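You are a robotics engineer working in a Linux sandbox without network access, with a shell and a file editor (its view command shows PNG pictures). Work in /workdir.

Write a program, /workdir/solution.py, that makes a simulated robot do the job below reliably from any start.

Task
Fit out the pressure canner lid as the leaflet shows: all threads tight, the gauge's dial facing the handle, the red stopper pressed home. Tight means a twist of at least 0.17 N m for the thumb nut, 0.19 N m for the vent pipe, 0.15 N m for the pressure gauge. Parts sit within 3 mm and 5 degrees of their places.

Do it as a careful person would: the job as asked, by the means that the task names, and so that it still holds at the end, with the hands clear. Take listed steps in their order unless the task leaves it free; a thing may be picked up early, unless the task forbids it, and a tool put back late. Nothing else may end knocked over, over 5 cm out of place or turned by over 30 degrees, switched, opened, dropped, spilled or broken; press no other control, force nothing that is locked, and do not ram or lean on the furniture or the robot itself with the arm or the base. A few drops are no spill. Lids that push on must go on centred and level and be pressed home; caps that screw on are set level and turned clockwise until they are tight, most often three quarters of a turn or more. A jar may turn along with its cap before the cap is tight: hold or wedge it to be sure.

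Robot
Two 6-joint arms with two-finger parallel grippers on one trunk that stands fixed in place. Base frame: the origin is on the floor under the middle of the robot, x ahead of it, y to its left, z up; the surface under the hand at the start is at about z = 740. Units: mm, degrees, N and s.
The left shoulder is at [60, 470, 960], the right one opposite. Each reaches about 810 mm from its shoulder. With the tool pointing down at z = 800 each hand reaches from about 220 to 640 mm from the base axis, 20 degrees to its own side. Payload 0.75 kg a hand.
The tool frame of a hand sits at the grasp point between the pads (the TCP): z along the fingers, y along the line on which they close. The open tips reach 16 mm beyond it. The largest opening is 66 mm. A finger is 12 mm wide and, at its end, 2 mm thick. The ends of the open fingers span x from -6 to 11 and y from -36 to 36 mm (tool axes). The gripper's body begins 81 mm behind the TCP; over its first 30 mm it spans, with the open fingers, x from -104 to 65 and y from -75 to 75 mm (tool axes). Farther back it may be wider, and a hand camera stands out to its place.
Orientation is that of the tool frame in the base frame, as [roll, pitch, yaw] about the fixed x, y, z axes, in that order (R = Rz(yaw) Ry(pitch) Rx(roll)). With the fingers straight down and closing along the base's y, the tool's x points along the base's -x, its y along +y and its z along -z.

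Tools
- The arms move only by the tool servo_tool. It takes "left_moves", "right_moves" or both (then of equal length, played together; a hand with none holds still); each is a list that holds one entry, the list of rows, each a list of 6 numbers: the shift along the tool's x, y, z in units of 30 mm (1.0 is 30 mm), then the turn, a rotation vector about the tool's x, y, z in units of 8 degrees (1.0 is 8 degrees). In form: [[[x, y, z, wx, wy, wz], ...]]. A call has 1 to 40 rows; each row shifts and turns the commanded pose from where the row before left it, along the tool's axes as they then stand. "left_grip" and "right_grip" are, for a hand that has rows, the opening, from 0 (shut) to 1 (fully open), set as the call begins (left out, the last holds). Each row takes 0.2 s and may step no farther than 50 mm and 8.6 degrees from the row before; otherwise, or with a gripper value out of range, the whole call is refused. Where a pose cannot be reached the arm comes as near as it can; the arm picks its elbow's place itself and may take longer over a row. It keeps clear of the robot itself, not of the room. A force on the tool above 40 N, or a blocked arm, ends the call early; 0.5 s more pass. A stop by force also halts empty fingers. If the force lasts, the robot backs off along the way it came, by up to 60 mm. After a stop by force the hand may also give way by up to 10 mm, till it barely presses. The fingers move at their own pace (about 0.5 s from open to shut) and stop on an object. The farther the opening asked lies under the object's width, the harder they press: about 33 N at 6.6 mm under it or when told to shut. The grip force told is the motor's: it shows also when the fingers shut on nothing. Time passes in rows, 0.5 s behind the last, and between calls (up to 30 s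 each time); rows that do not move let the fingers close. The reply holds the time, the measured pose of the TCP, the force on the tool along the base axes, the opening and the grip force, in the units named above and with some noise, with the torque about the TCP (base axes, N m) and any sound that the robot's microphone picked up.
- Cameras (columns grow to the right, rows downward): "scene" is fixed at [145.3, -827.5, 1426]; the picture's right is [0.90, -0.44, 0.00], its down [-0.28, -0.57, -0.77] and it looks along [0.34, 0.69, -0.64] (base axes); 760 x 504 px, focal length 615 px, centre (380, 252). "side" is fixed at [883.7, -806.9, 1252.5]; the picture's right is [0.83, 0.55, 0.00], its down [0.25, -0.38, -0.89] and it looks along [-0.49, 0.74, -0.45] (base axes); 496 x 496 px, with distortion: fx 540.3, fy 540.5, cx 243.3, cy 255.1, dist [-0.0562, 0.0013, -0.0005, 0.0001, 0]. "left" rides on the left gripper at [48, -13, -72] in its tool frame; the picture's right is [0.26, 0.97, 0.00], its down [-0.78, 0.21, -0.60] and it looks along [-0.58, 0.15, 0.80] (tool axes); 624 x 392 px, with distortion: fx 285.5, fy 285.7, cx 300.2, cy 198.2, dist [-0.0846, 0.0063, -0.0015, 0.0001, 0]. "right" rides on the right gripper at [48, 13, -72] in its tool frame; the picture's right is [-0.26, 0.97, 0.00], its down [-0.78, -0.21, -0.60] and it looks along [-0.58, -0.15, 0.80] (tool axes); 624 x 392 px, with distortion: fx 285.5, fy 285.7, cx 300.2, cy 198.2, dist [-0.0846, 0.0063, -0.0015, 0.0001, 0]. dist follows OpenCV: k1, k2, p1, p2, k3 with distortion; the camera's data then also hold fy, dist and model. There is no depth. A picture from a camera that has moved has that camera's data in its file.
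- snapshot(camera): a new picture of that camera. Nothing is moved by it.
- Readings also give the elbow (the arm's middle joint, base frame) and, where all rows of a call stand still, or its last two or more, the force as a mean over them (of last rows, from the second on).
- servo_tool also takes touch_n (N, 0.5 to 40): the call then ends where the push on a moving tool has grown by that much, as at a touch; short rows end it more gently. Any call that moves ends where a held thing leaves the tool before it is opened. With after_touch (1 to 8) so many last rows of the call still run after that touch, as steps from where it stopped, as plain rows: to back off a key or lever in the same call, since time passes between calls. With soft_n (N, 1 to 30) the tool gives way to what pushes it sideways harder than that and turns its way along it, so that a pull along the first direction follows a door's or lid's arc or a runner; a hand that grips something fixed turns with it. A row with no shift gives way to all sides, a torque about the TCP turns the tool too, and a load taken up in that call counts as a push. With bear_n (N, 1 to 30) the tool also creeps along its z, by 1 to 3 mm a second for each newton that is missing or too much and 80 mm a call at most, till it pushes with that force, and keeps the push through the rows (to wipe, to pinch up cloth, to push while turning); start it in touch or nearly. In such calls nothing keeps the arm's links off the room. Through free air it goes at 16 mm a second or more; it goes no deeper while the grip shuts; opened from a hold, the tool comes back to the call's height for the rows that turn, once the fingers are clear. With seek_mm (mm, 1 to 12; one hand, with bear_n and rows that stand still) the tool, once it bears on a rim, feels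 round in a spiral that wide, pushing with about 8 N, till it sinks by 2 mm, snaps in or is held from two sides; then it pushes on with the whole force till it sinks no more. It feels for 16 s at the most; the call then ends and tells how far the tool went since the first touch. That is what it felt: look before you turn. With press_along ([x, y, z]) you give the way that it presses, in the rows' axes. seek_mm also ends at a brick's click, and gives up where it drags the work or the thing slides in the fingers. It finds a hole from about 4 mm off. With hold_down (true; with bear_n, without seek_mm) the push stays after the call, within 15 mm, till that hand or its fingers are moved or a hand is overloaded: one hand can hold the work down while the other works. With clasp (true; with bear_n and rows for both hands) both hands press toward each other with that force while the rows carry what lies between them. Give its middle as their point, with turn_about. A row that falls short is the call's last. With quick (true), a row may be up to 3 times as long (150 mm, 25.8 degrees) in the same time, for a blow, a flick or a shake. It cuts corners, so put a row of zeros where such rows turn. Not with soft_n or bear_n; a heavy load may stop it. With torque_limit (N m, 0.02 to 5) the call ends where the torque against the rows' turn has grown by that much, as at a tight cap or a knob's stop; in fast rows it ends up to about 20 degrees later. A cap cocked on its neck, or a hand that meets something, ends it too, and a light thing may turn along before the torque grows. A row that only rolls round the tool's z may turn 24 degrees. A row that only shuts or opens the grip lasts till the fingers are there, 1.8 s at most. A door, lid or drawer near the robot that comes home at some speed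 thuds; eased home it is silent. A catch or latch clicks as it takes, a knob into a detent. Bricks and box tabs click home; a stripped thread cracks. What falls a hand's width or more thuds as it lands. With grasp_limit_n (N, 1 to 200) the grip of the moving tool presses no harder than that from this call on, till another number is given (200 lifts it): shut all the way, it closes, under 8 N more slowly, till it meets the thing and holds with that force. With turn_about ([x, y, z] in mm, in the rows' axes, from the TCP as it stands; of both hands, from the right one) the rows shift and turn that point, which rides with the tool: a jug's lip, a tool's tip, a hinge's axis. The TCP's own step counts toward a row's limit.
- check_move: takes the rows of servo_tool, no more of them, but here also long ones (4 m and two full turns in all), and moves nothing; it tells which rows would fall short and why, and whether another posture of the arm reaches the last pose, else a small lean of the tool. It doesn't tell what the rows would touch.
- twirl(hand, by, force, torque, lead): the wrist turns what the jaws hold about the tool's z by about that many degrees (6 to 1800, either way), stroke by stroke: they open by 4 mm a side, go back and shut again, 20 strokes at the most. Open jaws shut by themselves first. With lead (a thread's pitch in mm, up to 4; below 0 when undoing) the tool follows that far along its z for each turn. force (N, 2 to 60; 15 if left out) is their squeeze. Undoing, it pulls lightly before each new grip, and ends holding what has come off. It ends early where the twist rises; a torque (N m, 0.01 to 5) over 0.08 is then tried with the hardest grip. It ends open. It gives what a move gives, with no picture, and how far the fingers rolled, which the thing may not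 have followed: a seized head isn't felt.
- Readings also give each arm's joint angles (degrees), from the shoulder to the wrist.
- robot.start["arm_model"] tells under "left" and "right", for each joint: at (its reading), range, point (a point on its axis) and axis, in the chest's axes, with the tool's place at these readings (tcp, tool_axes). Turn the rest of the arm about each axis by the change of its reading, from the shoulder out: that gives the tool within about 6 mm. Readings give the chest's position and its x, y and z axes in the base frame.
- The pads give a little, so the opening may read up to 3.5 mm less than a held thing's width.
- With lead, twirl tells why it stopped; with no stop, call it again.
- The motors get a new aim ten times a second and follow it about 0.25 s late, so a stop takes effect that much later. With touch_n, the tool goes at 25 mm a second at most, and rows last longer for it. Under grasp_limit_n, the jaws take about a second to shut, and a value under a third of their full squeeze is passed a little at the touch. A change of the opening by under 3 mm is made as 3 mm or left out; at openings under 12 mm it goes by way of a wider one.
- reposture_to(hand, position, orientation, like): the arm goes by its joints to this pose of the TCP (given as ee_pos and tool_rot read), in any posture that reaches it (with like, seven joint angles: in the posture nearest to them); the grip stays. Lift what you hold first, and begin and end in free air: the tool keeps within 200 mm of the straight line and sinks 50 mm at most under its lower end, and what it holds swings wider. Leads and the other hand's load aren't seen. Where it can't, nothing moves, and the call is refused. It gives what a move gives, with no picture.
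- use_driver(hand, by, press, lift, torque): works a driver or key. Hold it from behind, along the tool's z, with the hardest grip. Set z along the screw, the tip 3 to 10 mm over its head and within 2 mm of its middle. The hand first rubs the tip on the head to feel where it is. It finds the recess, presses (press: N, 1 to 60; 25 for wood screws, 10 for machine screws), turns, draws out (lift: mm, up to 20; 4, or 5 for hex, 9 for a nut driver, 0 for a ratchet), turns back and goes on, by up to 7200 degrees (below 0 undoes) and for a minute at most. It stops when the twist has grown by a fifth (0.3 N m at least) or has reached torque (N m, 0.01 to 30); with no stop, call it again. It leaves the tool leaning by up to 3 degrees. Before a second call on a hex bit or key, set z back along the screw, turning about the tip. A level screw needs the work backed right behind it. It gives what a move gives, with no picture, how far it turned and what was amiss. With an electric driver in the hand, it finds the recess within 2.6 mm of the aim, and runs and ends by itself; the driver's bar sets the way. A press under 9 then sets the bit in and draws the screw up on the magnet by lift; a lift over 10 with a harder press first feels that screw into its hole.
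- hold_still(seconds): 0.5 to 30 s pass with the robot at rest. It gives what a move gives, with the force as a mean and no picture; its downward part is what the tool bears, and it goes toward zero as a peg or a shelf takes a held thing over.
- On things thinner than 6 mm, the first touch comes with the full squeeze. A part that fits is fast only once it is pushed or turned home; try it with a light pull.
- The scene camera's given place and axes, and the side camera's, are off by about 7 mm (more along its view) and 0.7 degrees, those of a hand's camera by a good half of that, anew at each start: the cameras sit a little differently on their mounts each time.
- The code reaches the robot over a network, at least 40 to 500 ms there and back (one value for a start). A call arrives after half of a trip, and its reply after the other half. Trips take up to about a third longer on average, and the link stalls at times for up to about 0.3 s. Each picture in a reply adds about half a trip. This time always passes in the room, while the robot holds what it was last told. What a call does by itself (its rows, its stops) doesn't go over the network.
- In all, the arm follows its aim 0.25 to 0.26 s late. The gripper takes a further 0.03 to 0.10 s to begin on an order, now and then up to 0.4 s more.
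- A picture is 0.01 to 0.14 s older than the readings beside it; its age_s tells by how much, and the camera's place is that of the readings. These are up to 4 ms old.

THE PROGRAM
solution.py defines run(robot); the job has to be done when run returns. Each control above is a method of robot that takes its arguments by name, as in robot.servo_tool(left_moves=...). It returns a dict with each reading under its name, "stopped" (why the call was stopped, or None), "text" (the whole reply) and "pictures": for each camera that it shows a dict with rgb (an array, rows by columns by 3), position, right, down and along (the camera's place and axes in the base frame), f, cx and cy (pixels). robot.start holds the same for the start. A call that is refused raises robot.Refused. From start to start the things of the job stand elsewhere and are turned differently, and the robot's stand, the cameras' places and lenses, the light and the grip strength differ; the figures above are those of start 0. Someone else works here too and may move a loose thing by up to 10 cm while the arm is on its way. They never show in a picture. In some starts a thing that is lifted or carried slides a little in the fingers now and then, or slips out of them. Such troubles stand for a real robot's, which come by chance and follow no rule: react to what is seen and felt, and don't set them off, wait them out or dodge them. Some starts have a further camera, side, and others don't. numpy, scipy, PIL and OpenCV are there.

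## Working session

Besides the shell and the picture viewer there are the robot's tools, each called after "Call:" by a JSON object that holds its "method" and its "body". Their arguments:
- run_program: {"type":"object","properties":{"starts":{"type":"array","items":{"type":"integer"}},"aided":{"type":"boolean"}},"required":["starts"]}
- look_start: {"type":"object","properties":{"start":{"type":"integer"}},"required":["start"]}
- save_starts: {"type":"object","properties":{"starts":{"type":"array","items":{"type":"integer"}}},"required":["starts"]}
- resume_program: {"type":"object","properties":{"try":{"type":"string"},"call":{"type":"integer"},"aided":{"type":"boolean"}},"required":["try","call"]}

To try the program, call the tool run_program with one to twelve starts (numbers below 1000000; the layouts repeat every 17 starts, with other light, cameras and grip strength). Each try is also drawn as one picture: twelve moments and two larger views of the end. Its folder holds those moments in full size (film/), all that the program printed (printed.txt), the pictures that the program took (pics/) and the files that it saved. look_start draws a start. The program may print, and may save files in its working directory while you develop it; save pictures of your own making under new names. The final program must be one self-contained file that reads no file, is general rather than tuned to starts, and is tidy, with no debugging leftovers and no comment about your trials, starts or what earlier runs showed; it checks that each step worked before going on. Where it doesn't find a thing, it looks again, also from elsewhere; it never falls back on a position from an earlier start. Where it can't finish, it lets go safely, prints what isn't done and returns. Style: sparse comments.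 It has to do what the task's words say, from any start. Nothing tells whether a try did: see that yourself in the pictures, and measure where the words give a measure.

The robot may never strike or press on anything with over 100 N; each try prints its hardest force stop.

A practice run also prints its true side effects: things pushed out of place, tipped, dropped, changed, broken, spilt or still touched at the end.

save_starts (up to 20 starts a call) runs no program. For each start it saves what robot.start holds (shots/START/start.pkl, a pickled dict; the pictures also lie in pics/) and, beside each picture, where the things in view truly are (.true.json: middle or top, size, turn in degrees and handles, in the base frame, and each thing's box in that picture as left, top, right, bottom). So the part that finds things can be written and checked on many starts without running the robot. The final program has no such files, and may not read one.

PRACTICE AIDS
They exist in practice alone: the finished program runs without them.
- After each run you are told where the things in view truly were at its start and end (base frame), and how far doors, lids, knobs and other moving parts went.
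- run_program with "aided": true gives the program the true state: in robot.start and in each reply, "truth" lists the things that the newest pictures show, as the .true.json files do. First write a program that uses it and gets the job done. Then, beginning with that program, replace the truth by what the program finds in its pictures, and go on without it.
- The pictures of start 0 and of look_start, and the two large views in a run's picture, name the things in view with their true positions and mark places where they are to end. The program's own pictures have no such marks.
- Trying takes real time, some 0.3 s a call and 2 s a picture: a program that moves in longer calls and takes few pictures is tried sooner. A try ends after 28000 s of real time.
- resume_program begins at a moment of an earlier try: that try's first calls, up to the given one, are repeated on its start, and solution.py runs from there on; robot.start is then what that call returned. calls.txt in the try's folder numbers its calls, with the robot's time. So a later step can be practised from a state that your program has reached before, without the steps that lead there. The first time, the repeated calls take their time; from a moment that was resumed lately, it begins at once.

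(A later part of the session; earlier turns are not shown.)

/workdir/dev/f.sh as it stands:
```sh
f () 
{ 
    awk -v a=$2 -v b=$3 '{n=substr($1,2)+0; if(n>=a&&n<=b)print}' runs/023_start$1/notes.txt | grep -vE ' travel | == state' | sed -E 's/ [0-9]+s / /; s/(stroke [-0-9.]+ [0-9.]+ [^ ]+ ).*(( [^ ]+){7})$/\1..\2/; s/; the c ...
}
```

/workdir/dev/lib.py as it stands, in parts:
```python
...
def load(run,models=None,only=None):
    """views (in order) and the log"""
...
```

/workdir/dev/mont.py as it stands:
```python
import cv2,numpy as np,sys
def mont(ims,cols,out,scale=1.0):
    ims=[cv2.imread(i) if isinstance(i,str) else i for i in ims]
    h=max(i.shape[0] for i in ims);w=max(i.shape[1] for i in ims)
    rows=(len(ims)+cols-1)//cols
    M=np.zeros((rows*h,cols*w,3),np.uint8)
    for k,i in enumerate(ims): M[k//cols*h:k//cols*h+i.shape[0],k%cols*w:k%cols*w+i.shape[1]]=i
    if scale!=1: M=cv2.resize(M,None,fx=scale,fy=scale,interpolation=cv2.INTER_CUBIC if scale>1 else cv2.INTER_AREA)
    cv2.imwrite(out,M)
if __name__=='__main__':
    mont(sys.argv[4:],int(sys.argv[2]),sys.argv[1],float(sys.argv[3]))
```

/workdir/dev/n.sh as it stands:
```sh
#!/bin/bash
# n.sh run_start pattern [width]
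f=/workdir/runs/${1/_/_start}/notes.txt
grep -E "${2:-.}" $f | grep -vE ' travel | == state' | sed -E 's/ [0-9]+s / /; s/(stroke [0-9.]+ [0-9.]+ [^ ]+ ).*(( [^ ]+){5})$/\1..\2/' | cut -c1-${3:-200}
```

```bash
cd /workdir; cat dev/t40.py; python3 dev/t40.py 023 2>&1 | tail -40; cat dev/lib.py
```

```text
import sys,re,glob
for d in sorted(glob.glob('/workdir/runs/%s_start*'%sys.argv[1])):
    ins=None
    for l in open(d+'/notes.txt'):
        p=l.split()
        if len(p)<3: continue
        if p[2]=='insert': ins=l; on=None; first=None
        elif p[2]=='on': on=l
        elif p[2]=='stroke':
            if first is None: first=p[3]
            if float(re.match(r'[-0-9.]+',p[-1].split(':')[1]).group())>0.25:
                b=re.findall(r'\[(.*?)\]',ins); print(d[-7:].split('t')[-1],ins.split()[0],re.search(r'insert (.*?) \[',ins).group(1)[-12:],'z',[x.split()[2] for x in b[1:-1]],'xy',b[-2].split()[:2],'F',b[-1],'on',on.split('on ')[1].strip(),'| end',*p[-2:])
0 #188  thumb nut 0 z ['0.2', '-2.1', '-4.6', '-4.7'] xy ['0.1', '0.2'] F -2.6 -2.5 7.4 on [-0.3 -0.2 -0.2] 0.12 60.23 | end -17:0.21 -19:0.33
0 #398  thumb nut 0 z ['-0.9', '-0.8', '-3.5', '-4.7'] xy ['0.2', '0.3'] F 0.1 -1.5 5.9 on [0.6 0.5 -1.0] 0.13 -45.20 | end -6:0.26 -8:0.32
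0 #726 vent pipe 2 z ['0.6', '-1.8', '-1.9', '-1.9'] xy ['0.1', '-0.3'] F -4.9 -4.7 13.2 on [-0.4 -0.3 0.9] 0.28 135.33 | end -3:0.29 -5:0.35
0 #871 gauge 1 z ['-0.2', '-3.5', '-3.5', '-3.5'] xy ['-0.1', '0.1'] F -4.1 6.1 2.5 on [-0.1 0.1 0.9] 0.53 0.20 | end 3:0.28 1:0.56
1 #229  thumb nut 0 z ['2.8', '1.1', '-2.9', '-4.3'] xy ['0.3', '-0.1'] F -4.9 -6.0 7.1 on [0.3 -0.5 0.1] 0.26 -149.88 | end -7:0.11 -12:0.36
1 #417  thumb nut 0 z ['1.1', '-2.3', '-3.5', '-3.5'] xy ['1.1', '0.0'] F 0.4 0.3 9.9 on [1.0 0.4 1.1] 0.21 15.01 | end -93:0.36 -95:0.37
1 #765 vent pipe 2 z ['1.3', '-1.4', '-3.7', '-3.8'] xy ['0.8', '0.2'] F -1.4 -0.5 10.8 on [-0.0 0.3 0.2] 0.35 -29.78 | end -1:0.31 -3:0.34
1 #894 gauge 0 z ['-0.3', '-0.7', '-3.0', '-2.9'] xy ['0.6', '0.4'] F -9.1 15.6 4.7 on [-0.0 0.5 1.6] 0.05 0.29 | end 2:0.33 -1:0.33
11 #224  thumb nut 0 z ['1.8', '-2.7', '-3.0', '-3.7'] xy ['-0.0', '-0.6'] F -1.6 -2.2 9.2 on [-0.1 -0.1 1.2] 0.23 -134.91 | end -149:0.27 -152:0.33
11 #485  thumb nut 0 z ['1.5', '-0.5', '-4.3', '-4.7'] xy ['1.1', '0.2'] F -1.4 -0.2 8.2 on [1.1 -0.3 -0.5] 0.47 119.55 | end -115:0.33 -117:0.34
11 #774 vent pipe 0 z ['0.9', '-1.4', '-2.9', '-3.0'] xy ['0.1', '0.5'] F -3.2 -3.5 10.7 on [0.6 0.7 -0.7] 0.22 -15.13 | end -29:0.32 -31:0.44
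11 #917 gauge 0 z ['4.1', '-2.0', '-1.8', '-3.2'] xy ['-1.3', '-0.4'] F -4.1 5.9 -1.4 on [-0.3 -0.1 1.1] 0.98 -0.84 | end -142:0.28 -144:0.43
11 #1238 gauge 0 z ['0.8', '0.5', '-2.7', '-2.7'] xy ['0.2', '-0.0'] F -4.1 -6.7 4.2 on [0.6 0.0 1.0] 0.12 143.19 | end 9:0.25 7:0.33
11 #1559 gauge 0 z ['1.5', '-1.4', '-3.4', '-3.4'] xy ['-0.1', '0.9'] F -2.2 -2.5 7.7 on [0.0 0.2 1.5] 0.16 -5.01 | end 8:0.34 6:0.32
3 #203  thumb nut 0 z ['0.2', '0.0', '-3.3', '-4.7'] xy ['0.4', '-0.1'] F -7.4 9.2 5.3 on [0.4 0.1 -0.5] 0.16 -150.20 | end -15:0.20 -17:0.31
5 #214  thumb nut 0 z ['2.3', '-0.3', '-3.2', '-5.6'] xy ['-0.2', '0.3'] F 1.4 -2.7 10.1 on [-0.6 -0.2 -1.4] 0.39 -90.12 | end -17:0.26 -20:0.33
5 #526  thumb nut 0 z ['0.5', '-1.7', '-2.8', '-4.5'] xy ['-0.3', '-0.1'] F -0.8 0.1 10.3 on [-0.9 0.6 -0.3] 0.32 45.36 | end 2:0.28 -0:0.36
5 #783 vent pipe 0 z ['0.4', '-2.1', '-2.2', '-2.2'] xy ['0.3', '-0.4'] F -5.7 -10.1 11.0 on [0.5 -0.8 0.9] 0.28 30.58 | end -13:0.28 -15:0.33
5 #922 gauge 0 z ['0.2', '-2.1', '-3.3', '-3.4'] xy ['0.9', '0.4'] F 4.2 -5.3 11.0 on [0.7 -0.4 0.6] 0.62 -0.55 | end 25:0.11 16:0.29
5 #1463 gauge 0 z ['0.3', '-1.7', '-2.7', '-2.9'] xy ['-0.5', '0.6'] F 4.0 -2.5 13.5 on [0.0 0.0 1.0] 0.33 -15.97 | end 6:0.25 4:0.30
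5 #2074 gauge 0 z ['1.1', '-2.3', '-2.2', '-2.5'] xy ['-0.1', '0.1'] F 4.0 3.9 12.6 on [-0.4 -0.3 1.1] 0.36 -3.96 | end 7:0.30 4:0.32
7 #158  thumb nut 0 z ['0.2', '-0.3', '-1.2', '-3.7'] xy ['0.1', '-0.7'] F -3.0 3.1 9.2 on [-0.4 -0.3 -0.1] 0.45 74.81 | end 1:0.17 -0:0.32
7 #363  thumb nut 0 z ['1.6', '-2.2', '-4.2', '-4.3'] xy ['0.2', '-0.1'] F 5.9 -11.1 11.1 on [-0.0 0.0 -0.1] 0.44 75.00 | end -8:0.26 -10:0.32
7 #639 vent pipe 0 z ['1.8', '-1.4', '-2.9', '-3.0'] xy ['-0.0', '0.0'] F 0.7 0.5 9.5 on [0.0 0.2 0.2] 0.11 -90.35 | end 12:0.32 10:0.46
7 #772 gauge 0 z ['1.8', '-3.9', '-3.8', '-3.6'] xy ['0.8', '0.4'] F -1.9 5.9 0.4 on [0.0 -0.5 0.5] 0.45 0.64 | end -1:0.24 -4:0.35
import glob,sys,pickle,time,os
sys.path.insert(0,'/workdir/dev')
from mont import mont
exec(compile(''.join(open(f).read() for f in sorted(glob.glob('/workdir/src/*.py'))),'/tmp/all.py','exec'))
open('/tmp/all.py','w').write(''.join(open(f).read() for f in sorted(glob.glob('/workdir/src/*.py'))))
def note(*a): pass
def keep(*a): pass
np.set_printoptions(precision=2,suppress=True,linewidth=220)
def rpy(a): return Rotation.from_euler('xyz',a,degrees=True).as_matrix()
def load(run,models=None,only=None):
    """views (in order) and the log"""
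    if not run.startswith('runs/'): run=sorted(glob.glob('/workdir/runs/%s*'%run))[0]
    L=pickle.load(open(run+'/log.pkl','rb'))
    pngs=[f for f in sorted(glob.glob(run+'/pics/*.png'),key=lambda f:int(os.path.basename(f).split('_')[0])) if not os.path.basename(f).startswith('000')]
    models=models or {h:ArmModel(h) for h in HANDS}
    V=[];last=L['start'];k=0
    for n,(name,kw,d) in enumerate(L['log']):
        if 'left_ee_pos' in d: last=d
        for c,p in d['pictures'].items():
            f=pngs[k];k+=1; assert c in f
            if c in HANDS and (only is None or only(n+1)):
                p=dict(p,rgb=cv2.imread(f)[...,::-1].copy()); v=View(p,models[c],last[c+'_grip_width']); v.call=n+1; v.file=f; v.truth=d.get('truth'); V.append(v)
    return V,L,models
def load5():
    V,L,mod=load('005'); c=pickle.load(open('/workdir/dev/cal_7.pkl','rb'))
    for h in HANDS: mod[h].values=c[h].copy()
    for v in V: v.update()
    return V,L,mod
def tri(obs):
    rays=np.array([v.rays([p])[0] for v,p in obs]);eyes=np.array([v.eye for v,p in obs])
    A=np.eye(3)-rays[:,:,None]*rays[:,None]; x=np.linalg.solve(A.sum(0),np.einsum('nij,nj->i',A,eyes))
    return x,np.array([norm(v.project(x)-p) for v,p in obs])
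def crop(v,p,half,size=300,lines=(),up=True):
    """magnified crop about the 3D point p, half = half width in mm"""
    c=v.project(p); d=(np.asarray(p)-v.eye)@v.camera[:3,2]; h=half*285/max(d,1); s=size/(2*h)
    M=np.array([[s,0,size/2-s*c[0]],[0,s,size/2-s*c[1]]])
    if up: M=np.array([[-1,0,size-1],[0,-1,size-1]])@np.vstack([M,[0,0,1]])
    im=cv2.warpAffine(v.rgb[...,::-1],M,(size,size),flags=cv2.INTER_CUBIC)
    for pts,col in lines:
        if len(pts)==0: continue
        u=(v.project(pts) if np.shape(pts)[-1]==3 else np.asarray(pts))@M[:,:2].T+M[:,2]
        for x in u.reshape(-1,2):
            if np.abs(x).max()<5000: cv2.circle(im,tuple(np.round(x*8).astype(int).tolist()),6,col,-1,cv2.LINE_AA,3)
    return im
def label(im,t): cv2.putText(im,str(t),(3,14),0,0.5,(0,0,255),1,cv2.LINE_AA); return im
def measure(build,p,T,views,reaches=(5,4,3,2,2,1.5,1.5),spread=(5,5,5,5,5,.01),out=None,half=30,centre=(0,0,0),pw=0.3,size=300):
    from scipy.spatial import cKDTree
    p=np.array(p,float); T0=T.copy()
    def edges(p,T):
        sh=build(p)
        for v in views:
            P,t,o,own=outline(sh,apply(inverse(T),v.eye)); P=apply(T,P); u=v.project(P)
            yield v,u,unit((v.project(P+0.1*t@T[:3,:3].T)-u)[:,::-1]*[1,-1])
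    mv=lambda T,x: pose(T[:3,3]+x[:3],rot(x[3:6])@T[:3,:3])
    for reach in reaches:
        obs=[];idx=[]
        for v,u,n in edges(p,T):
            ok=v.shows(u); u=u[ok];n=n[ok]
            if len(u)<3: obs.append(np.zeros((0,2))); continue
            st=np.arange(-reach,reach+.01,0.1); S=edge_strength(v,u,n,st); b=(S*np.exp(-(st/reach/2)**2)).argmax(1); g=(S.max(1)>5)&(b>0)&(b<len(st)-1)
            obs.append((u+st[b][:,None]*n)[g])
        def res(x):
            o=[]
            for (v,u,n),ob in zip(edges(p+x[6:],mv(T,x)),obs):
                j=cKDTree(u).query(ob)[1]; o.append(((ob-u[j])*n[j]).sum(1))
            return np.concatenate(o)
        x=np.zeros(6+len(p)); r=res(x); J=np.array([(res(x+0.02*e)-r)/0.02 for e in np.eye(len(x))]).T
        w=1/(1+(r/(reach/2))**2)**2*(np.abs(J).max(1)<8)
        Pr=np.diag(np.r_[1/np.square(spread),np.full(len(p),pw)])
        dr=np.r_[T[:3,3]-T0[:3,3],rotvec(T[:3,:3]@T0[:3,:3].T),np.zeros(len(p))]
        x=-np.linalg.solve(J.T@(w[:,None]*J)+Pr,J.T@(w*r)+Pr@dr); p=p+x[6:]; T=mv(T,x)
    print('med %.2f'%np.median(np.abs(r)),'p',p,'at',T[:3,3],'z',T[:3,2],'x',T[:3,0])
    return p,T,[crop(v,apply(T,centre),half,size,[(u,(255,0,255))]) for v,u,n in edges(p,T)]
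import json
def layout(s):
    T={}
    for f in glob.glob(f'/workdir/shots/{s}/pics/*.true.json'):
        for t in json.load(open(f))['things']: T[(t['name'],tuple(t['centre']))]=t
    return [T[k] for k in sorted(T)]
def plot(series,w=900,h=240,title='',dots=True):
    im=np.full((h,w,3),255,np.uint8); X=np.concatenate([s[0] for s in series]);Y=np.concatenate([s[1] for s in series])
    x0,x1,y0,y1=X.min(),X.max(),Y.min(),Y.max(); px=lambda x,y:np.c_[30+(x-x0)/(x1-x0+1e-9)*(w-40),h-10-(y-y0)/(y1-y0+1e-9)*(h-20)].round().astype(np.int32)
    st=10**np.floor(np.log10((y1-y0)/2+1e-9)); st*=5 if (y1-y0)/st>12 else 1
    for g in np.arange(np.ceil(y0/st),y1/st)*st:
        p=px(np.array([x0,x1]),np.array([g,g])); cv2.line(im,tuple(p[0].tolist()),tuple(p[1].tolist()),(225,225,225)); cv2.putText(im,'%g'%round(g,4),(0,int(p[0][1])),0,.33,(0,0,0))
    for (x,y),c in zip(series,[(200,0,0),(0,0,220),(0,150,0),(0,150,200),(150,0,150),(0,0,0)]*9):
        p=px(np.array(x),np.array(y)); cv2.polylines(im,[p],False,c,1,cv2.LINE_AA)
        if dots:
            for q in p: cv2.circle(im,tuple(q.tolist()),2,c,-1)
    cv2.putText(im,title,(40,12),0,.45,(0,0,0)); return im
def survey(s):
    V,L,mod=load(glob.glob('/workdir/runs/01[45]_start%d'%s)[0][9:]); V=[v for k,v in enumerate(V) if k%14 not in(0,4)]
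    c=pickle.load(open('/workdir/dev/data/cal%d.pkl'%s,'rb'))
    for h in HANDS: mod[h].values=c['cal'][h].copy(); mod[h].camera_offset=c['off'][h]
    for v in V: v.update(); mask_fingers(v,5)
    for h in HANDS: mod[h].grey=middle_grey([v for v in V if v.model.hand==h])
    return V,L,mod,c['P']
KIND={'bridge handle':'handle','pressure gauge':'gauge','pressure regulator':'regulator','safety stopper':'stopper','sealing washer':'washer','thumb nut':'nut','vent pipe':'pipe','weight ring':'ring'}
K=dict(handle=HANDLE,gauge=GAUGE,regulator=REGULATOR,stopper=STOPPER,washer=WASHER,nut=NUT,pipe=PIPE,ring=RING); SHAPES={k:v.shape for k,v in K.items()}
HEIGHT={k:max(s.corners[:,2].max() for s in sh) for k,sh in SHAPES.items()}
def restore(run,only=None):
    """views of a run with its calibration, and its stashed states as (call, tag, scene, state)"""
    V,L,mod=load(run.replace('_','_start'),None,only); S=[n for n in L['notes'] if n[1]=='state']; g=[n for n in L['notes'] if n[1]=='ground'][0]
    for h,a in zip(HANDS,S[0][3]['arms']): mod[h].values=a['values'].copy(); mod[h].camera_offset=a['off']; mod[h].grey=a['grey']
    for v in V: v.update(); mask_fingers(v,5)
    out=[]
    for n,_,tag,st in S:
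        sc=Scene(); sc.lid=st['lid']; sc.ground=g[2].astype(np.float32); sc.table=g[3]; sc.floor=g[4].astype(np.float32) if len(g)>4 else np.where(sc.ground>sc.ground.min()+25,sc.ground.min(),sc.ground)
        for p,(pl,ol,arm,ih,w) in zip(sc.parts,st['parts']): p.place,p.on_lid,p.arm,p.in_hand=pl,ol,arm,ih
        out.append((n,tag,sc,st))
    return V,L,mod,out
```

```bash
cd /workdir; . dev/f.sh; f 7 1030 1100 | head -40; python3 - <<'E'
import pickle,numpy as np
np.set_printoptions(precision=2,suppress=True,linewidth=200)
L=pickle.load(open('runs/023_start7/log.pkl','rb'))
for n in range(1050,1083):
    name,k,d=L['log'][n-1]
    if 'left_ee_pos' in d:
        g=[t for t in d.get('truth',{}).get('things',[]) if 'gauge' in t['name']] if isinstance(d.get('truth'),dict) else [t for t in d.get('truth') or [] if 'gauge' in t['name']]
        print(n,name,k.get('left_grip'),len(k.get('left_moves',[[]])[0]),np.array(d['left_ee_pos']),round(d['left_joint angles'][-1]),d['left_grip_width'],d['left_ft_torque'][2],[(t['centre'],t.get('turned')) for t in g])
E
```

```text
#1035 lid 0.65 [-0.2 0.2 -0.1] 0.08
#1035 regrip 0.62 [-0.1 -0.1 -0.3] -1.78
#1038 shut [0.8 0.3 0.6] 53.80 56
#1046 pull [-0.2 0.2 2.0] [2.5 -1.6 -8.2]
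#1053 lid 0.68 [-0.3 -0.2 -0.1] 0.03
#1053 regrip 0.74 [-0.0 0.1 0.8] 1.64
#1058 shut [-0.7 0.3 1.0] 53.30 56
#1066 pull [-0.4 0.8 2.9] [2.7 -2.4 -7.6]
#1073 lid 0.72 [0.6 0.5 0.1] 0.28
#1073 regrip 0.74 [-0.0 0.0 0.5] 0.22
#1076 shut [0.1 0.2 0.4] 53.60 56
#1081 !! stopped in row 2 (left hand): the held thing left the tool 
#1081 TROUBLE stopped in row 2 (left hand): the held thing left the tool
#1088 STEP gauge
#1096 lid 0.38 [2.0 0.3 0.7] 0.02
#1096 lid 0.39 [2.0 0.2 0.6] 0.13
1050 servo_tool 1.0 1 [386.2  31.7 886.1] 118 66.0 -0.01 [([385.0, 33.0, 829.0], None)]
1051 servo_tool None 8 [386.4  31.2 885.9] -61 66.0 0.02 [([385.0, 33.0, 829.0], None)]
1052 reposture_to None 0 [386.2  31.2 885.7] -61 66.0 0.07 [([385.0, 33.0, 829.0], None)]
1054 servo_tool 1.0 5 [385.7  31.1 853.8] -60 66.0 -0.06 [([385.0, 33.0, 829.0], None)]
1055 servo_tool None 4 [385.6  30.8 837.8] -60 66.0 -0.05 [([385.0, 33.0, 829.0], None)]
1056 servo_tool None 2 [385.2  30.9 836.5] -60 66.0 -0.02 [([385.0, 33.0, 829.0], None)]
1057 servo_tool None 2 [384.9  29.8 839.3] -60 66.0 0.01 [([385.0, 33.0, 829.0], None)]
1058 servo_tool 0.0 1 [384.7  29.5 839.7] -60 53.3 0.01 [([385.0, 32.0, 830.0], None)]
1059 servo_tool None 2 [384.9  29.7 839.8] -50 53.3 0.0 [([385.0, 33.0, 830.0], None)]
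1060 servo_tool None 2 [385.4  29.9 840.1] -40 53.3 0.02 [([385.0, 33.0, 830.0], None)]
1061 servo_tool None 2 [385.6  30.  840.4] -30 53.3 -0.02 [([385.0, 33.0, 830.0], None)]
1062 servo_tool None 2 [385.9  30.1 840.7] -20 53.3 0.04 [([385.0, 33.0, 831.0], None)]
1063 servo_tool None 2 [386.4  30.2 841. ] -10 53.3 -0.01 [([385.0, 33.0, 831.0], None)]
1064 servo_tool None 2 [386.6  30.2 841.3] 0 53.3 0.0 [([385.0, 33.0, 831.0], None)]
1065 servo_tool None 1 [386.7  30.1 841.5] 0 53.3 0.01 [([385.0, 33.0, 831.0], None)]
1066 servo_tool None 4 [386.3  30.9 844.4] 0 53.3 -0.03 [([385.0, 33.0, 834.0], None)]
1067 servo_tool None 1 [386.5  30.6 844.6] 0 53.3 0.01 [([385.0, 33.0, 835.0], None)]
1068 servo_tool 1.0 1 [386.5  30.6 844.6] 0 66.0 -0.02 [([385.0, 33.0, 829.0], None)]
1069 servo_tool None 6 [386.   31.3 887.2] 0 66.0 0.0 [([385.0, 33.0, 829.0], None)]
1070 servo_tool 1.0 1 [386.2  30.3 888. ] 0 66.0 -0.05 [([385.0, 33.0, 829.0], None)]
1071 servo_tool None 1 [386.1  30.4 886.5] 0 66.0 0.0 [([385.0, 33.0, 829.0], None)]
1072 reposture_to None 0 [386.1  30.3 886.5] 0 66.0 -0.05 [([385.0, 33.0, 829.0], None)]
1074 servo_tool 1.0 5 [385.6  31.1 849.9] 0 66.0 0.03 [([385.0, 33.0, 829.0], None)]
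1075 servo_tool None 3 [386.   31.3 840. ] 0 66.0 0.01 [([385.0, 33.0, 829.0], None)]
1076 servo_tool 0.0 1 [385.8  31.1 839.9] 0 53.6 0.01 [([385.0, 33.0, 829.0], None)]
1077 servo_tool None 2 [385.8  31.1 839.8] 4 53.6 -0.95 [([385.0, 33.0, 829.0], None)]
1078 servo_tool None 2 [385.9  31.  838.2] 12 54.9 -1.36 [([385.0, 33.0, 829.0], None)]
1079 servo_tool None 2 [385.1  31.6 836.4] 24 55.4 -0.88 [([385.0, 33.0, 829.0], None)]
1080 servo_tool None 2 [383.3  31.6 835.1] 38 52.0 -0.31 [([385.0, 33.0, 829.0], None)]
1081 servo_tool None 2 [382.5  32.2 835.1] 49 21.3 0.0 [([387.0, 32.0, 829.0], None)]
1082 servo_tool None 1 [382.5  32.2 835.1] 49 21.3 0.01 [([387.0, 32.0, 829.0], None)]
```

```bash
cd /workdir; python3 - <<'E'
import pickle,numpy as np
np.set_printoptions(precision=2,suppress=True,linewidth=200)
L=pickle.load(open('runs/023_start7/log.pkl','rb'))
for n in list(range(1058,1070))+list(range(1075,1097)):
    name,k,d=L['log'][n-1]
    T=d.get('truth'); T=T['things'] if isinstance(T,dict) else T or []
    if n==1058: print([t for t in T if 'gauge' in t['name'] or 'lid' in t['name']])
    if 'left_ee_pos' in d:
        print(n,np.array(d['left_ft_force']),np.array(d['left_ft_torque']),[(t['centre'],t.get('turn',t.get('turn_deg'))) for t in T if 'gauge' in t['name'] or 'lid' in t['name']])
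E
```

```text
[{'name': 'canner lid', 'centre': [309.0, 24.0, 780.0], 'size': [270.0, 270.0, 80.0], 'yaw': -83.0, 'tilt': 0, 'foot_top_z': [740.0, 820.0]}, {'name': 'pressure gauge', 'centre': [385.0, 32.0, 830.0], 'size': [56.0, 23.0, 74.0], 'yaw': -22.0, 'tilt': 1, 'foot_top_z': [792.0, 867.0]}, {'name': 'canner lid leaflet', 'centre': [684.0, -34.0, 873.0], 'size': [420.0, 193.0, 265.0], 'yaw': -88.0, 'tilt': 0, 'foot_top_z': [740.0, 1005.0]}]
1058 [ 11.5 -16.8  -0.4] [0.26 0.13 0.01] [([309.0, 24.0, 780.0], None), ([385.0, 32.0, 830.0], None), ([684.0, -34.0, 873.0], None)]
1059 [  9.8 -12.6  -0.2] [-0.02 -0.01  0.  ] [([309.0, 24.0, 780.0], None), ([385.0, 33.0, 830.0], None), ([684.0, -34.0, 873.0], None)]
1060 [ 7.8 -9.8  0.6] [0.18 0.16 0.02] [([309.0, 24.0, 780.0], None), ([385.0, 33.0, 830.0], None), ([684.0, -34.0, 873.0], None)]
1061 [-0.1  0.2 -0.4] [-0.2  -0.12 -0.02] [([309.0, 24.0, 780.0], None), ([385.0, 33.0, 830.0], None), ([684.0, -34.0, 873.0], None)]
1062 [ 5.7 -7.4 -0.1] [-0.08 -0.01  0.04] [([309.0, 24.0, 780.0], None), ([385.0, 33.0, 831.0], None), ([684.0, -34.0, 873.0], None)]
1063 [-0.8  1.5  0. ] [-0.29 -0.21 -0.01] [([309.0, 24.0, 780.0], None), ([385.0, 33.0, 831.0], None), ([684.0, -34.0, 873.0], None)]
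1064 [ 1.9 -1.7 -0.7] [-0.18 -0.22  0.  ] [([309.0, 24.0, 780.0], None), ([385.0, 33.0, 831.0], None), ([684.0, -34.0, 873.0], None)]
1065 [-5.2  8.1 -0.1] [-0.03 -0.05  0.01] [([309.0, 24.0, 780.0], None), ([385.0, 33.0, 831.0], None), ([684.0, -34.0, 873.0], None)]
1066 [ 2.7 -2.4 -7.6] [-0.31 -0.17 -0.03] [([309.0, 24.0, 780.0], None), ([385.0, 33.0, 834.0], None), ([684.0, -34.0, 873.0], None)]
1067 [ 1.5 -3.3 -0.1] [0.04 0.09 0.01] [([309.0, 24.0, 780.0], None), ([385.0, 33.0, 835.0], None), ([684.0, -34.0, 873.0], None)]
1068 [ 4.  -5.7 -0.2] [ 0.22  0.16 -0.02] [([309.0, 24.0, 780.0], None), ([385.0, 33.0, 829.0], None), ([684.0, -34.0, 873.0], None)]
1069 [ 1.1 -1.8 -6.5] [-0.29 -0.1   0.  ] [([309.0, 24.0, 780.0], None), ([385.0, 33.0, 829.0], None), ([684.0, -34.0, 873.0], None)]
1075 [ 0.2 -0.9  3.8] [0.31 0.11 0.01] [([309.0, 24.0, 780.0], None), ([385.0, 33.0, 829.0], None), ([684.0, -34.0, 873.0], None)]
1076 [ 3.7 -5.7  7.3] [0.41 0.16 0.01] [([309.0, 24.0, 780.0], None), ([385.0, 33.0, 829.0], None), ([684.0, -34.0, 873.0], None)]
1077 [ 3.4 -1.1  4.5] [ 0.22  0.34 -0.95] [([309.0, 24.0, 780.0], None), ([385.0, 33.0, 829.0], None), ([684.0, -34.0, 873.0], None)]
1078 [-4.7  8.7  1.4] [-0.24 -0.25 -1.36] [([309.0, 24.0, 780.0], None), ([385.0, 33.0, 829.0], None), ([684.0, -34.0, 873.0], None)]
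1079 [ 1.8 -1.1  1.5] [ 0.28  0.16 -0.88] [([309.0, 24.0, 780.0], None), ([385.0, 33.0, 829.0], None), ([684.0, -34.0, 873.0], None)]
1080 [-5.1  6.3  2.2] [-0.13 -0.29 -0.31] [([309.0, 24.0, 780.0], None), ([385.0, 33.0, 829.0], None), ([684.0, -34.0, 873.0], None)]
1081 [-1.7  1.6 -0.4] [-0.23 -0.45  0.  ] [([311.0, 24.0, 780.0], None), ([387.0, 32.0, 829.0], None), ([684.0, -34.0, 873.0], None)]
1082 [-2.3  1.7 -0.9] [-0.21 -0.35  0.01] [([311.0, 24.0, 780.0], None), ([387.0, 32.0, 829.0], None), ([684.0, -34.0, 873.0], None)]
1083 [ -6.2   7.5 -11.1] [-0.46 -0.39 -0.01] [([311.0, 24.0, 780.0], None), ([387.0, 32.0, 829.0], None), ([684.0, -34.0, 873.0], None)]
1084 [ 11.2 -17.4  -3.3] [ 0.3   0.19 -0.01] [([311.0, 24.0, 780.0], None), ([387.0, 32.0, 829.0], None), ([684.0, -34.0, 873.0], None)]
1085 [ 1.7 -2.1 -5.8] [-0.3  -0.15 -0.03] [([311.0, 24.0, 780.0], None), ([387.0, 32.0, 829.0], None), ([684.0, -34.0, 873.0], None)]
1086 [ 3.1 -4.  -3.8] [-0.03 -0.1  -0.02] [([311.0, 24.0, 780.0], None), ([387.0, 32.0, 829.0], None), ([684.0, -34.0, 873.0], None)]
1087 [-2.1  4.3 -3.3] [-0.11 -0.09 -0.01] [([311.0, 24.0, 780.0], None), ([387.0, 32.0, 829.0], None), ([684.0, -34.0, 873.0], None)]
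1088 [ 2.  -3.4  1.2] [ 0.15  0.08 -0.03] [([311.0, 24.0, 780.0], None), ([387.0, 32.0, 829.0], None), ([684.0, -34.0, 873.0], None)]
1089 [ 6.3 -2.5  4.3] [ 0.09  0.18 -0.01] [([311.0, 24.0, 780.0], None), ([387.0, 32.0, 829.0], None)]
1090 [ 4.6 -1.1  2.5] [ 0.08  0.   -0.01] [([311.0, 24.0, 780.0], None), ([387.0, 32.0, 829.0], None)]
1091 [ 4.  -1.9  1.2] [0.06 0.   0.02] [([311.0, 24.0, 780.0], None), ([387.0, 32.0, 829.0], None), ([684.0, -34.0, 873.0], None)]
1092 [ 3.3 -1.2  0.5] [ 0.03 -0.07  0.01] [([311.0, 24.0, 780.0], None), ([387.0, 32.0, 829.0], None), ([684.0, -34.0, 873.0], None)]
1094 [ 4.2 -1.1  0. ] [ 0.05 -0.01 -0.03] [([311.0, 24.0, 780.0], None), ([387.0, 32.0, 829.0], None), ([684.0, -34.0, 873.0], None)]
1095 [ 3.6 -1.8  1.4] [0.06 0.01 0.01] [([311.0, 24.0, 780.0], None), ([387.0, 32.0, 829.0], None), ([684.0, -34.0, 873.0], None)]
```

```bash
cd /workdir; python3 - <<'E'
import pickle,numpy as np
np.set_printoptions(precision=2,suppress=True,linewidth=200)
L=pickle.load(open('runs/023_start7/log.pkl','rb'))
for n in list(range(1058,1070))+list(range(1075,1084)):
    name,k,d=L['log'][n-1]
    T=d.get('truth'); T=T['things'] if isinstance(T,dict) else T or []
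    if 'left_ee_pos' in d:
        print(n,d['left_tool_rot'],[(t['yaw'],t['tilt']) for t in T if 'gauge' in t['name'] or t['name']=='canner lid'],d.get('heard'))
E
```

```text
1058 [179.5, -0.7, 66.0] [(-83.0, 0), (-22.0, 1)] None
1059 [179.4, -0.6, 75.9] [(-83.0, 0), (-12.0, 1)] None
1060 [179.2, -0.4, 86.0] [(-83.0, 0), (-2.0, 1)] None
1061 [179.1, -0.3, 95.8] [(-83.0, 0), (8.0, 1)] None
1062 [179.1, -0.1, 105.9] [(-83.0, 0), (18.0, 1)] None
1063 [179.0, 0.1, 116.0] [(-83.0, 0), (28.0, 1)] None
1064 [179.0, 0.3, 125.7] [(-83.0, 0), (38.0, 1)] None
1065 [179.0, 0.3, 125.7] [(-83.0, 0), (38.0, 1)] None
1066 [179.0, 0.2, 125.7] [(-83.0, 0), (38.0, 1)] None
1067 [179.0, 0.3, 125.7] [(-83.0, 0), (38.0, 1)] None
1068 [179.0, 0.3, 125.7] [(-83.0, 0), (38.0, 0)] None
1069 [178.9, 0.3, 125.8] [(-83.0, 0), (38.0, 0)] None
1075 [179.0, -0.1, 125.7] [(-83.0, 0), (38.0, 0)] None
1076 [179.1, -0.1, 125.7] [(-83.0, 0), (38.0, 0)] None
1077 [179.0, 0.0, 129.4] [(-83.0, 0), (41.0, 0)] None
1078 [178.6, 0.0, 137.3] [(-83.0, 0), (41.0, 0)] None
1079 [178.6, 0.1, 149.9] [(-83.0, 0), (41.0, 0)] None
1080 [178.8, 0.0, 163.9] [(-83.0, 0), (41.0, 0)] None
1081 [178.9, -0.2, 175.3] [(-83.0, 0), (-3.0, 0)] None
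1082 [178.9, -0.2, 175.3] [(-83.0, 0), (-3.0, 0)] None
1083 [178.9, -0.2, 175.3] [(-83.0, 0), (-3.0, 0)] None
```

```bash
cd /workdir; cat > dev/t41.py <<'E'
import pickle,numpy as np,sys
np.set_printoptions(precision=2,suppress=True,linewidth=200)
run,h,a,b=sys.argv[1],sys.argv[2],int(sys.argv[3]),int(sys.argv[4])
L=pickle.load(open('runs/%s/log.pkl'%run.replace('_','_start'),'rb'))
pat=sys.argv[5] if len(sys.argv)>5 else 'canner lid'
for n in range(a,b+1):
    name,k,d=L['log'][n-1]
    T=d.get('truth'); T=T['things'] if isinstance(T,dict) else T or []
    if 'left_ee_pos' in d:
        print(n,len(k.get(h+'_moves',[[]])[0]),np.array(d[h+'_ee_pos']),d[h+'_tool_rot'][2],d[h+'_grip_width'],np.array(d[h+'_ft_force']),d[h+'_ft_torque'][2],[(*t['centre'],t['yaw'],t['tilt']) for t in T if t['name'].endswith(pat)],d.get('heard') or '')
E
python3 dev/t41.py 023_1 right 634 650; python3 dev/t41.py 023_1 right 1229 1234;  python3 dev/t41.py 023_1 right 1254 1267; python3 dev/t41.py 023_5 right 2404 2409
```

```text
634 1 [400.5 -97.  814.4] -95.1 21.1 [-3.4 -5.3  4.5] -0.01 [(398.0, -93.0, 780.0, -93.0, 0)] 
635 2 [388.7 -97.2 814.6] -96.5 21.1 [18.4  9.5 -5. ] 0.11 [(386.0, -93.0, 780.0, -94.0, 0)] 
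636 2 [378.1 -97.  814.7] -96.9 21.1 [18.3 10.1 -3.3] -0.1 [(376.0, -92.0, 780.0, -95.0, 0)] 
637 2 [365.9 -96.9 814.6] -96.6 21.1 [18.5 11.5 -6.3] -0.19 [(363.0, -92.0, 780.0, -95.0, 0)] 
638 2 [354.9 -97.1 814.6] -96.0 21.1 [18.  10.9 -4.4] -0.16 [(352.0, -92.0, 780.0, -94.0, 0)] 
639 2 [343.1 -96.9 814.3] -95.8 21.1 [17.6 11.4 -6.4] -0.2 [(340.0, -92.0, 780.0, -94.0, 0)] 
640 3 [342.4 -97.3 814.1] -87.6 22.9 [ 9.3 14.  -4.7] -1.11 [(340.0, -92.0, 780.0, -94.0, 0)] 
641 5 [341.8 -98.6 814.6] -75.0 27.3 [-0.3  2.5  0.5] -1.6 [(340.0, -92.0, 780.0, -94.0, 0)] 
642 9 [342.2 -96.3 814.5] -43.4 27.3 [ 1.8  4.6 -1.2] -1.17 [(340.0, -89.0, 780.0, -63.0, 0)] 
643 3 [343.3 -97.6 814.4] -34.2 27.6 [ 0.7  2.7 -4.9] -1.05 [(341.0, -91.0, 780.0, -54.0, 0)] 
644 3 [342.6 -97.5 814.4] -21.3 27.6 [  6.3   6.6 -10.4] -0.64 [(340.0, -91.0, 780.0, -41.0, 0)] 
645 2 [342.1 -97.3 814.4] -14.1 27.6 [ 7.4 10.3 -6.6] -0.85 [(339.0, -91.0, 780.0, -33.0, 0)] 
646 3 [340.9 -97.2 814.4] -6.0 27.6 [ 8.5 11.  -7.6] -0.9 [(338.0, -91.0, 780.0, -25.0, 0)] 
647 3 [338.9 -98.1 814.6] 4.8 27.6 [ 0.8  0.3 -3.7] -0.86 [(336.0, -92.0, 780.0, -15.0, 0)] 
648 3 [339.2 -98.2 814.6] 11.5 27.6 [ 0.9  2.2 -1.3] -1.24 [(336.0, -93.0, 780.0, -8.0, 0)] 
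649 3 [340.1 -97.7 814.6] 21.8 27.6 [-3.4 -4.4 -2.3] -1.04 [(337.0, -92.0, 780.0, 2.0, 0)] 
650 1 [340.  -97.6 814.6] 20.0 26.8 [-1.5 -0.4 -1.5] -0.29 [(337.0, -92.0, 780.0, 2.0, 0)] 
1229 1 [335.  -95.5 813.7] -0.7 21.1 [1.1 0.7 5.2] 0.02 [(335.0, -90.0, 780.0, 1.0, 0)] 
1230 3 [334.7 -94.9 813.8] -6.9 22.1 [ 1.3  1.4 -3.7] 0.96 [(335.0, -90.0, 780.0, 1.0, 0)] 
1231 5 [333.6 -94.2 813.7] -18.7 26.0 [ -6.2 -10.7   1.7] 1.35 [(335.0, -90.0, 780.0, 1.0, 0)] 
1232 8 [334.1 -92.2 813.9] -43.2 29.1 [-1.3 -4.8  3.7] 1.87 [(333.0, -89.0, 780.0, -16.0, 0)] 
1233 8 [333.4 -92.3 813.8] -42.5 25.7 [-3.6 -5.5 -1.6] 0.2 [(333.0, -89.0, 780.0, -24.0, 0)] 
1234 0 [333.4 -92.3 813.8] -42.5 25.5 [-4.1 -5.5 -1.5] 0.24 [(333.0, -89.0, 780.0, -24.0, 0)] 
1254 1 [334.3 -94.2 814.7] -25.3 21.1 [-2.7 -4.8  3.9] 0.04 [(333.0, -90.0, 780.0, -24.0, 0)] 
1255 3 [334.4 -93.6 814.5] -31.8 22.1 [ 3.4  3.7 -0.1] 1.06 [(333.0, -90.0, 780.0, -24.0, 0)] 
1256 5 [332.4 -92.4 814.5] -43.6 25.7 [ 2.8  3.3 -2.9] 1.53 [(333.0, -90.0, 780.0, -24.0, 0)] 
1257 8 [331.8 -92.4 814.7] -71.9 28.6 [-8.  -8.9 -0.6] 1.12 [(331.0, -92.0, 780.0, -46.0, 0)] 
1258 7 [331.7 -92.8 814.7] -92.2 28.9 [-3.5 -4.2  0.7] 1.5 [(330.0, -93.0, 780.0, -66.0, 0)] 
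1259 4 [331.8 -92.7 814.7] -106.3 29.4 [-7.4 -7.9 -8.6] 1.04 [(329.0, -92.0, 780.0, -79.0, 0)] 
1260 4 [331.9 -92.9 814.8] -116.3 29.4 [-10.3 -11.8   1. ] 1.35 [(328.0, -92.0, 780.0, -89.0, 0)] 
1261 4 [335.8 -94.2 814.7] -128.6 29.4 [-4.7 -5.1  2.1] 1.03 [(331.0, -93.0, 780.0, -101.0, 0)] 
1262 2 [ 367.2 -104.8  815.2] -130.1 24.4 [-8.8 -6.   1.5] 0.2 [(362.0, -104.0, 780.0, -115.0, 0)] 
1263 6 [ 369.3 -102.7  814.9] -115.7 21.3 [-13.7  -9.1   2.4] -0.76 [(363.0, -105.0, 780.0, -116.0, 0)] 
1264 6 [ 390.2 -106.1  814.8] -99.8 22.1 [-10.5  -8.   -0.9] -0.63 [(386.0, -109.0, 780.0, -104.0, 0)] 
1265 2 [ 390.7 -105.4  814.6] -99.8 22.1 [-20.7 -18.3   7.1] -0.46 [(386.0, -109.0, 780.0, -104.0, 0)] 
1266 2 [ 403.6 -100.3  814.2] -97.7 21.6 [-15.8 -14.2   4.5] -0.16 [(400.0, -105.0, 780.0, -100.0, 0)] 
1267 1 [ 403.6 -100.5  814.2] -98.1 21.6 [ 4.   5.5 -0.5] -0.06 [(400.0, -105.0, 780.0, -100.0, 0)] 
2404 4 [367.7 -21.2 813.2] -126.2 32.7 [0.9 1.5 3.7] 0.05 [(369.0, -27.0, 780.0, -123.0, 0)] 
2405 1 [368.2 -21.8 812.6] -126.2 20.9 [-3.6 -5.3  2.9] 0.07 [(369.0, -27.0, 780.0, -123.0, 0)] 
2406 3 [368.5 -22.1 812.8] -132.8 22.0 [ 6.5  9.7 -5.3] 0.92 [(369.0, -27.0, 780.0, -123.0, 0)] 
2407 5 [368.2 -22.9 812.8] -145.5 26.2 [ 5.7  8.8 -4.4] 1.31 [(369.0, -27.0, 780.0, -123.0, 0)] 
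2408 9 [368.5 -22.2 813. ] -153.0 28.1 [2.  2.5 0.1] 0.42 [(368.0, -27.0, 780.0, -126.0, 0)] 
2409 0 [368.5 -22.2 813. ] -152.9 28.1 [2.1 1.8 0.4] 0.41 [(368.0, -27.0, 780.0, -126.0, 0)] 
```

```bash
cd /workdir; for s in 0 1 5 11; do echo == $s; dev/n.sh 023_$s ' press |heard' 150; done; python3 dev/t41.py 023_0 left 1140 1152 stopper;  python3 dev/t41.py 023_0 right 1140 1152 stopper
```

```text
== 0
#1142 press 5 [0.1 -1.4 2.3] [0.7 0.4 10.0]
#1143 press 10 [-0.0 -1.4 2.2] [6.4 7.9 15.3]
#1144 press 15 [-0.3 -1.5 2.2] [8.2 10.4 20.5]
#1145 press 19 [-0.4 -1.7 2.2] [9.1 11.1 25.4]
#1146 press 22 [-0.4 -1.8 2.2] [3.2 4.2 26.9]
#1147 press 25 [-0.9 -2.2 2.4] [1.7 2.8 30.5]
#1148 press 28 [-1.2 -2.6 2.5] [-0.8 1.4 29.3]
#1149 press 30 [-1.2 -2.6 2.5] [4.6 6.4 33.4]
#1150 press 32 [-1.2 -2.5 2.5] [4.8 6.4 35.3]
== 1
#1088 press 5 [0.7 -0.3 -0.2] [0.2 0.7 11.3]
#1089 press 10 [0.7 -0.4 -0.3] [0.1 0.3 16.4]
#1090 !! None heard: snap
#1090 press 15 [0.3 -0.6 -1.3] [1.7 1.9 23.6]
== 5
#2259 press 5 [0.4 0.8 -0.3] [2.1 5.2 8.6]
#2260 press 10 [0.3 0.8 -0.4] [5.4 10.8 15.5]
#2261 press 15 [0.2 0.7 -0.6] [4.6 9.8 19.9]
#2262 !! None heard: snap
#2262 press 19 [0.5 0.7 -1.5] [0.7 3.0 20.9]
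== 11
#1827 press 5 [1.3 -1.1 0.4] [4.9 3.3 11.1]
#1828 !! None heard: snap
#1828 press 10 [1.0 -1.6 -0.3] [3.8 3.7 13.4]
1140 0 [ 247.6  457.9 1029.8] 175.5 65.5 [ 3.5 -0.1 -0.4] -0.03 [(441.0, -8.0, 788.0, -31.0, 0)] 
1141 0 [ 247.5  457.9 1029.8] 175.5 65.5 [2.9 0.1 0.4] 0.01 [(442.0, -8.0, 788.0, -31.0, 0)] 
1142 0 [ 247.4  458.  1029.8] 175.5 65.5 [ 2.5  0.2 -0.4] 0.02 [(441.0, -9.0, 788.0, -32.0, 7)] 
1143 0 [ 247.4  458.  1029.8] 175.5 65.5 [ 3.3  0.2 -0.5] 0.01 [(441.0, -9.0, 788.0, -32.0, 6)] 
1144 0 [ 247.3  458.  1029.8] 175.5 65.5 [ 1.9 -0.7 -0.5] -0.04 [(441.0, -9.0, 788.0, -32.0, 7)] 
1145 0 [ 247.3  458.  1029.8] 175.5 65.5 [ 2.2 -0.2  0.4] 0.04 [(441.0, -9.0, 788.0, -32.0, 8)] 
1146 0 [ 247.3  458.  1029.8] 175.5 65.5 [1.  0.  1.1] 0.02 [(441.0, -9.0, 788.0, -32.0, 8)] 
1147 0 [ 247.2  458.  1029.8] 175.5 65.5 [ 1.1 -0.3 -0.3] -0.03 [(441.0, -9.0, 789.0, -32.0, 10)] 
1148 0 [ 247.2  458.  1029.8] 175.5 65.5 [ 2.  -0.9 -0.4] 0.0 [(440.0, -10.0, 789.0, -32.0, 11)] 
1149 0 [ 247.2  458.  1029.8] 175.5 65.5 [ 2.9 -0.2  0. ] 0.0 [(440.0, -10.0, 789.0, -32.0, 11)] 
1150 0 [ 247.1  458.  1029.8] 175.5 65.5 [ 2.1 -0.2  0.2] -0.04 [(440.0, -10.0, 789.0, -32.0, 11)] 
1151 0 [ 247.1  458.  1029.8] 175.5 65.5 [ 2.4  0.  -0.5] -0.02 [(441.0, -9.0, 789.0, -30.0, 6)] 
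1152 0 [ 247.1  458.1 1029.8] 175.5 65.5 [ 1.7 -0.8 -0.8] 0.01 [(441.0, -9.0, 788.0, -28.0, 0)] 
1140 2 [441.5  -8.3 815.6] -129.5 0.0 [13.  15.6 -2. ] 0.01 [(441.0, -8.0, 788.0, -31.0, 0)] 
1141 3 [441.9  -7.8 815.3] -129.5 0.0 [ 2.   2.5 10. ] 0.01 [(442.0, -8.0, 788.0, -31.0, 0)] 
1142 2 [441.   -9.8 814.8] -129.5 0.0 [ 0.7  0.4 10. ] 0.01 [(441.0, -9.0, 788.0, -32.0, 7)] 
1143 2 [440.9  -9.8 814.7] -129.5 0.0 [ 6.4  7.9 15.3] -0.03 [(441.0, -9.0, 788.0, -32.0, 6)] 
1144 2 [440.7 -10.  814.7] -129.4 0.0 [ 8.2 10.4 20.5] -0.02 [(441.0, -9.0, 788.0, -32.0, 7)] 
1145 2 [440.6 -10.2 814.7] -129.4 0.0 [ 9.1 11.1 25.4] -0.02 [(441.0, -9.0, 788.0, -32.0, 8)] 
1146 2 [440.5 -10.2 814.7] -129.3 0.0 [ 3.2  4.2 26.9] -0.03 [(441.0, -9.0, 788.0, -32.0, 8)] 
1147 2 [440.1 -10.6 814.9] -129.5 0.0 [ 1.7  2.8 30.5] -0.06 [(441.0, -9.0, 789.0, -32.0, 10)] 
1148 2 [439.8 -10.9 815. ] -129.4 0.0 [-0.8  1.4 29.3] -0.03 [(440.0, -10.0, 789.0, -32.0, 11)] 
1149 2 [439.8 -10.9 815. ] -129.3 0.0 [ 4.6  6.4 33.4] 0.02 [(440.0, -10.0, 789.0, -32.0, 11)] 
1150 2 [439.8 -10.9 815. ] -129.5 0.0 [ 4.8  6.4 35.3] 0.01 [(440.0, -10.0, 789.0, -32.0, 11)] 
1151 3 [440.7 -11.2 815.7] -129.4 0.0 [-3.5 -3.4  0.1] -0.01 [(441.0, -9.0, 789.0, -30.0, 6)] 
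1152 6 [440.6 -11.5 852.7] -129.4 0.0 [ 1.3  1.9 -6.8] 0.01 [(441.0, -9.0, 788.0, -28.0, 0)] 
```

```bash
cd /workdir; for s in 0 1 5 11 7 3; do echo == $s; dev/n.sh 023_$s ' insert ' 220 | awk '{a[NR]=$0} END{for(i=1;i<=NR;i++){ if (a[i] !~ / 0 \[/ || (i<NR && a[i+1] !~ / 0 \[/)) print a[i]}}'; done; grep -n "def fingers" -A22 src/d_shapes.py
```

```text
== 0
#709 insert vent pipe 0 [0.9 -0.9 4.2] [1.3 -1.6 2.3] [1.4 -1.7 1.1] [1.6 -1.9 1.1] [1.6 -2.4 0.9] [1.7 1.0 15.7]
#719 insert vent pipe 1 [-0.2 -1.2 3.3] [0.4 -1.8 1.2] [0.6 -1.7 0.3] [0.6 -1.8 0.1] [0.5 -1.7 0.0] [-3.2 -2.8 12.5]
#726 insert vent pipe 2 [1.3 0.1 3.6] [1.0 -0.7 0.6] [0.1 -0.1 -1.8] [0.1 -0.2 -1.9] [0.1 -0.3 -1.9] [-4.9 -4.7 13.2]
#861 insert gauge 0 [0.5 -0.2 4.7] [1.5 0.7 -0.6] [-1.0 -1.2 0.5] [-0.9 -0.8 0.4] [-1.9 -1.0 0.3] [-5.1 8.5 6.4]
#871 insert gauge 1 [0.1 0.8 3.2] [0.5 0.8 -0.2] [0.0 0.1 -3.5] [-0.1 0.1 -3.5] [-0.1 0.1 -3.5] [-4.1 6.1 2.5]
== 1
#591 insert washer of the vent 0 [-0.4 0.0 3.1] [0.2 -1.7 2.5] [0.5 -0.8 -1.0] [0.5 -0.9 -1.2] [0.4 -1.2 -1.3] [1.6 -0.2 14.3]
#601 insert washer of the vent 1 [0.9 0.1 3.1] [1.8 -1.7 3.4] [0.2 -0.8 -1.5] [0.3 -0.8 -1.9] [0.3 -0.9 -1.9] [-2.0 7.3 13.9]
#609 insert washer of the vent 2 [0.5 0.5 3.9] [1.0 0.7 2.6] [0.3 0.8 -1.1] [0.1 -0.3 -3.4] [-0.3 0.3 -8.3] [-1.8 2.3 3.0]
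#748 insert vent pipe 0 [1.4 -0.8 3.9] [1.6 -0.4 2.6] [2.6 -1.0 -0.5] [2.6 -1.0 -0.4] [3.0 -1.4 -0.7] [0.3 0.7 16.2]
#758 insert vent pipe 1 [1.0 -1.6 3.4] [1.1 -1.2 1.2] [1.6 -1.9 -0.3] [1.5 -1.9 -0.7] [1.6 -2.1 -0.7] [-2.4 -4.8 13.4]
#765 insert vent pipe 2 [1.1 0.7 3.6] [2.7 -1.3 1.3] [1.8 -0.3 -1.4] [0.8 0.3 -3.7] [0.8 0.2 -3.8] [-1.4 -0.5 10.8]
== 5
#130 insert handle 0 [-0.5 1.2 3.7] [0.0 1.8 1.6] [-0.7 0.6 -1.4] [-1.5 0.9 -1.5] [-1.7 1.1 -1.5] [-6.8 -4.8 12.2]
#137 insert handle 1 [0.2 -0.4 3.9] [-0.4 -0.3 3.1] [-0.1 -0.1 -1.4] [-1.0 0.2 -4.7] [-0.8 -1.2 -8.7] [-3.2 -4.8 3.3]
#2228 insert stopper 0 [0.3 1.3 2.7] [0.9 0.5 2.1] [0.6 0.4 -0.1] [0.8 0.4 -1.2] [0.7 0.2 -1.6] [-0.5 0.3 12.7]
#2238 insert stopper 1 [0.5 1.2 3.3] [1.8 0.3 2.0] [0.9 0.6 -0.6] [0.6 0.2 -1.7] [0.4 0.1 -2.0] [-10.1 19.4 9.2]
== 11
#701 insert washer of the vent 0 [1.2 -0.2 2.4] [0.1 -0.4 -0.1] [-0.4 -0.7 -0.3] [-0.8 -0.7 -0.3] [-1.7 -0.9 -3.3] [-8.9 16.1 8.1]
#711 insert washer of the vent 1 [0.7 -0.5 3.8] [1.2 -0.0 1.1] [-0.1 -0.3 -3.7] [-0.2 -0.3 -3.7] [-0.6 -0.3 -6.6] [5.3 -11.7 7.0]
== 7
#526 insert washer of the vent 0 [0.4 -0.4 3.6] [0.8 -0.7 2.3] [-0.3 -2.0 -0.0] [-0.0 -2.4 -0.0] [0.1 -3.0 -0.1] [-2.3 -0.3 17.1]
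#533 insert washer of the vent 1 [-0.9 -0.2 2.9] [-0.6 -0.6 2.6] [-0.5 0.0 -1.4] [-0.3 0.0 -6.2] [-0.3 0.4 -9.6] [0.2 -1.9 3.6]
== 3
150:def fingers(opening, travel=0.0):
151-    """Both fingers at an opening, with the room that they need to open farther."""
152-    inner, outer = (lambda z: 0.096 * (15.7 - z)), (lambda z: travel / 2 + 3.3 + 0.306 * (15.7 - max(z, -60)))
153-    bulge = [(22.4 + 7.4 * np.cos(a), -52.2 + 7.4 * np.sin(a)) for a in np.radians(np.arange(-90, 61, 30))]
154-    outlines = [[(-3, 15.7), (7.7, 15.7), (25.9, -60), (-25.5, -60)], bulge + [(-15, -60), (19, -39)],
155-                [(-25.5, -60), (20, -60), (20, -81), (-31, -81)]]
156-    return [Solid([(x, side * (opening / 2 + y), z) for x, z in corners for y in (inner(z), outer(z))], 'dark', spacing)
157-            for side in (1, -1) for corners, spacing in zip(outlines, (3.0, 12.0, 15.0))]
158-
159-
160-def paint(view, shape, place, grow=0):
161-    """The pixels that a shape covers."""
162-    mask = np.zeros(view.shape, np.uint8)
163-    for solid in shape:
164-        points = apply(place, np.vstack([solid.corners, solid.points]))
165-        points = points[(points - view.eye) @ view.camera[:3, 2] > 8]
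166-        if len(points) > 2:
167-            cv2.fillConvexPoly(mask, cv2.convexHull(np.rint(8 * view.project(points)).astype(np.int32)), 255, shift=3)
168-    return cv2.dilate(mask, cv2.getStructuringElement(cv2.MORPH_ELLIPSE, (2 * grow + 1,) * 2)) if grow else mask
169-
170-
171-def mask_fingers(view, grow=4):
172-    view.clear = 255 - paint(view, fingers(view.opening), view.tool, grow)
```

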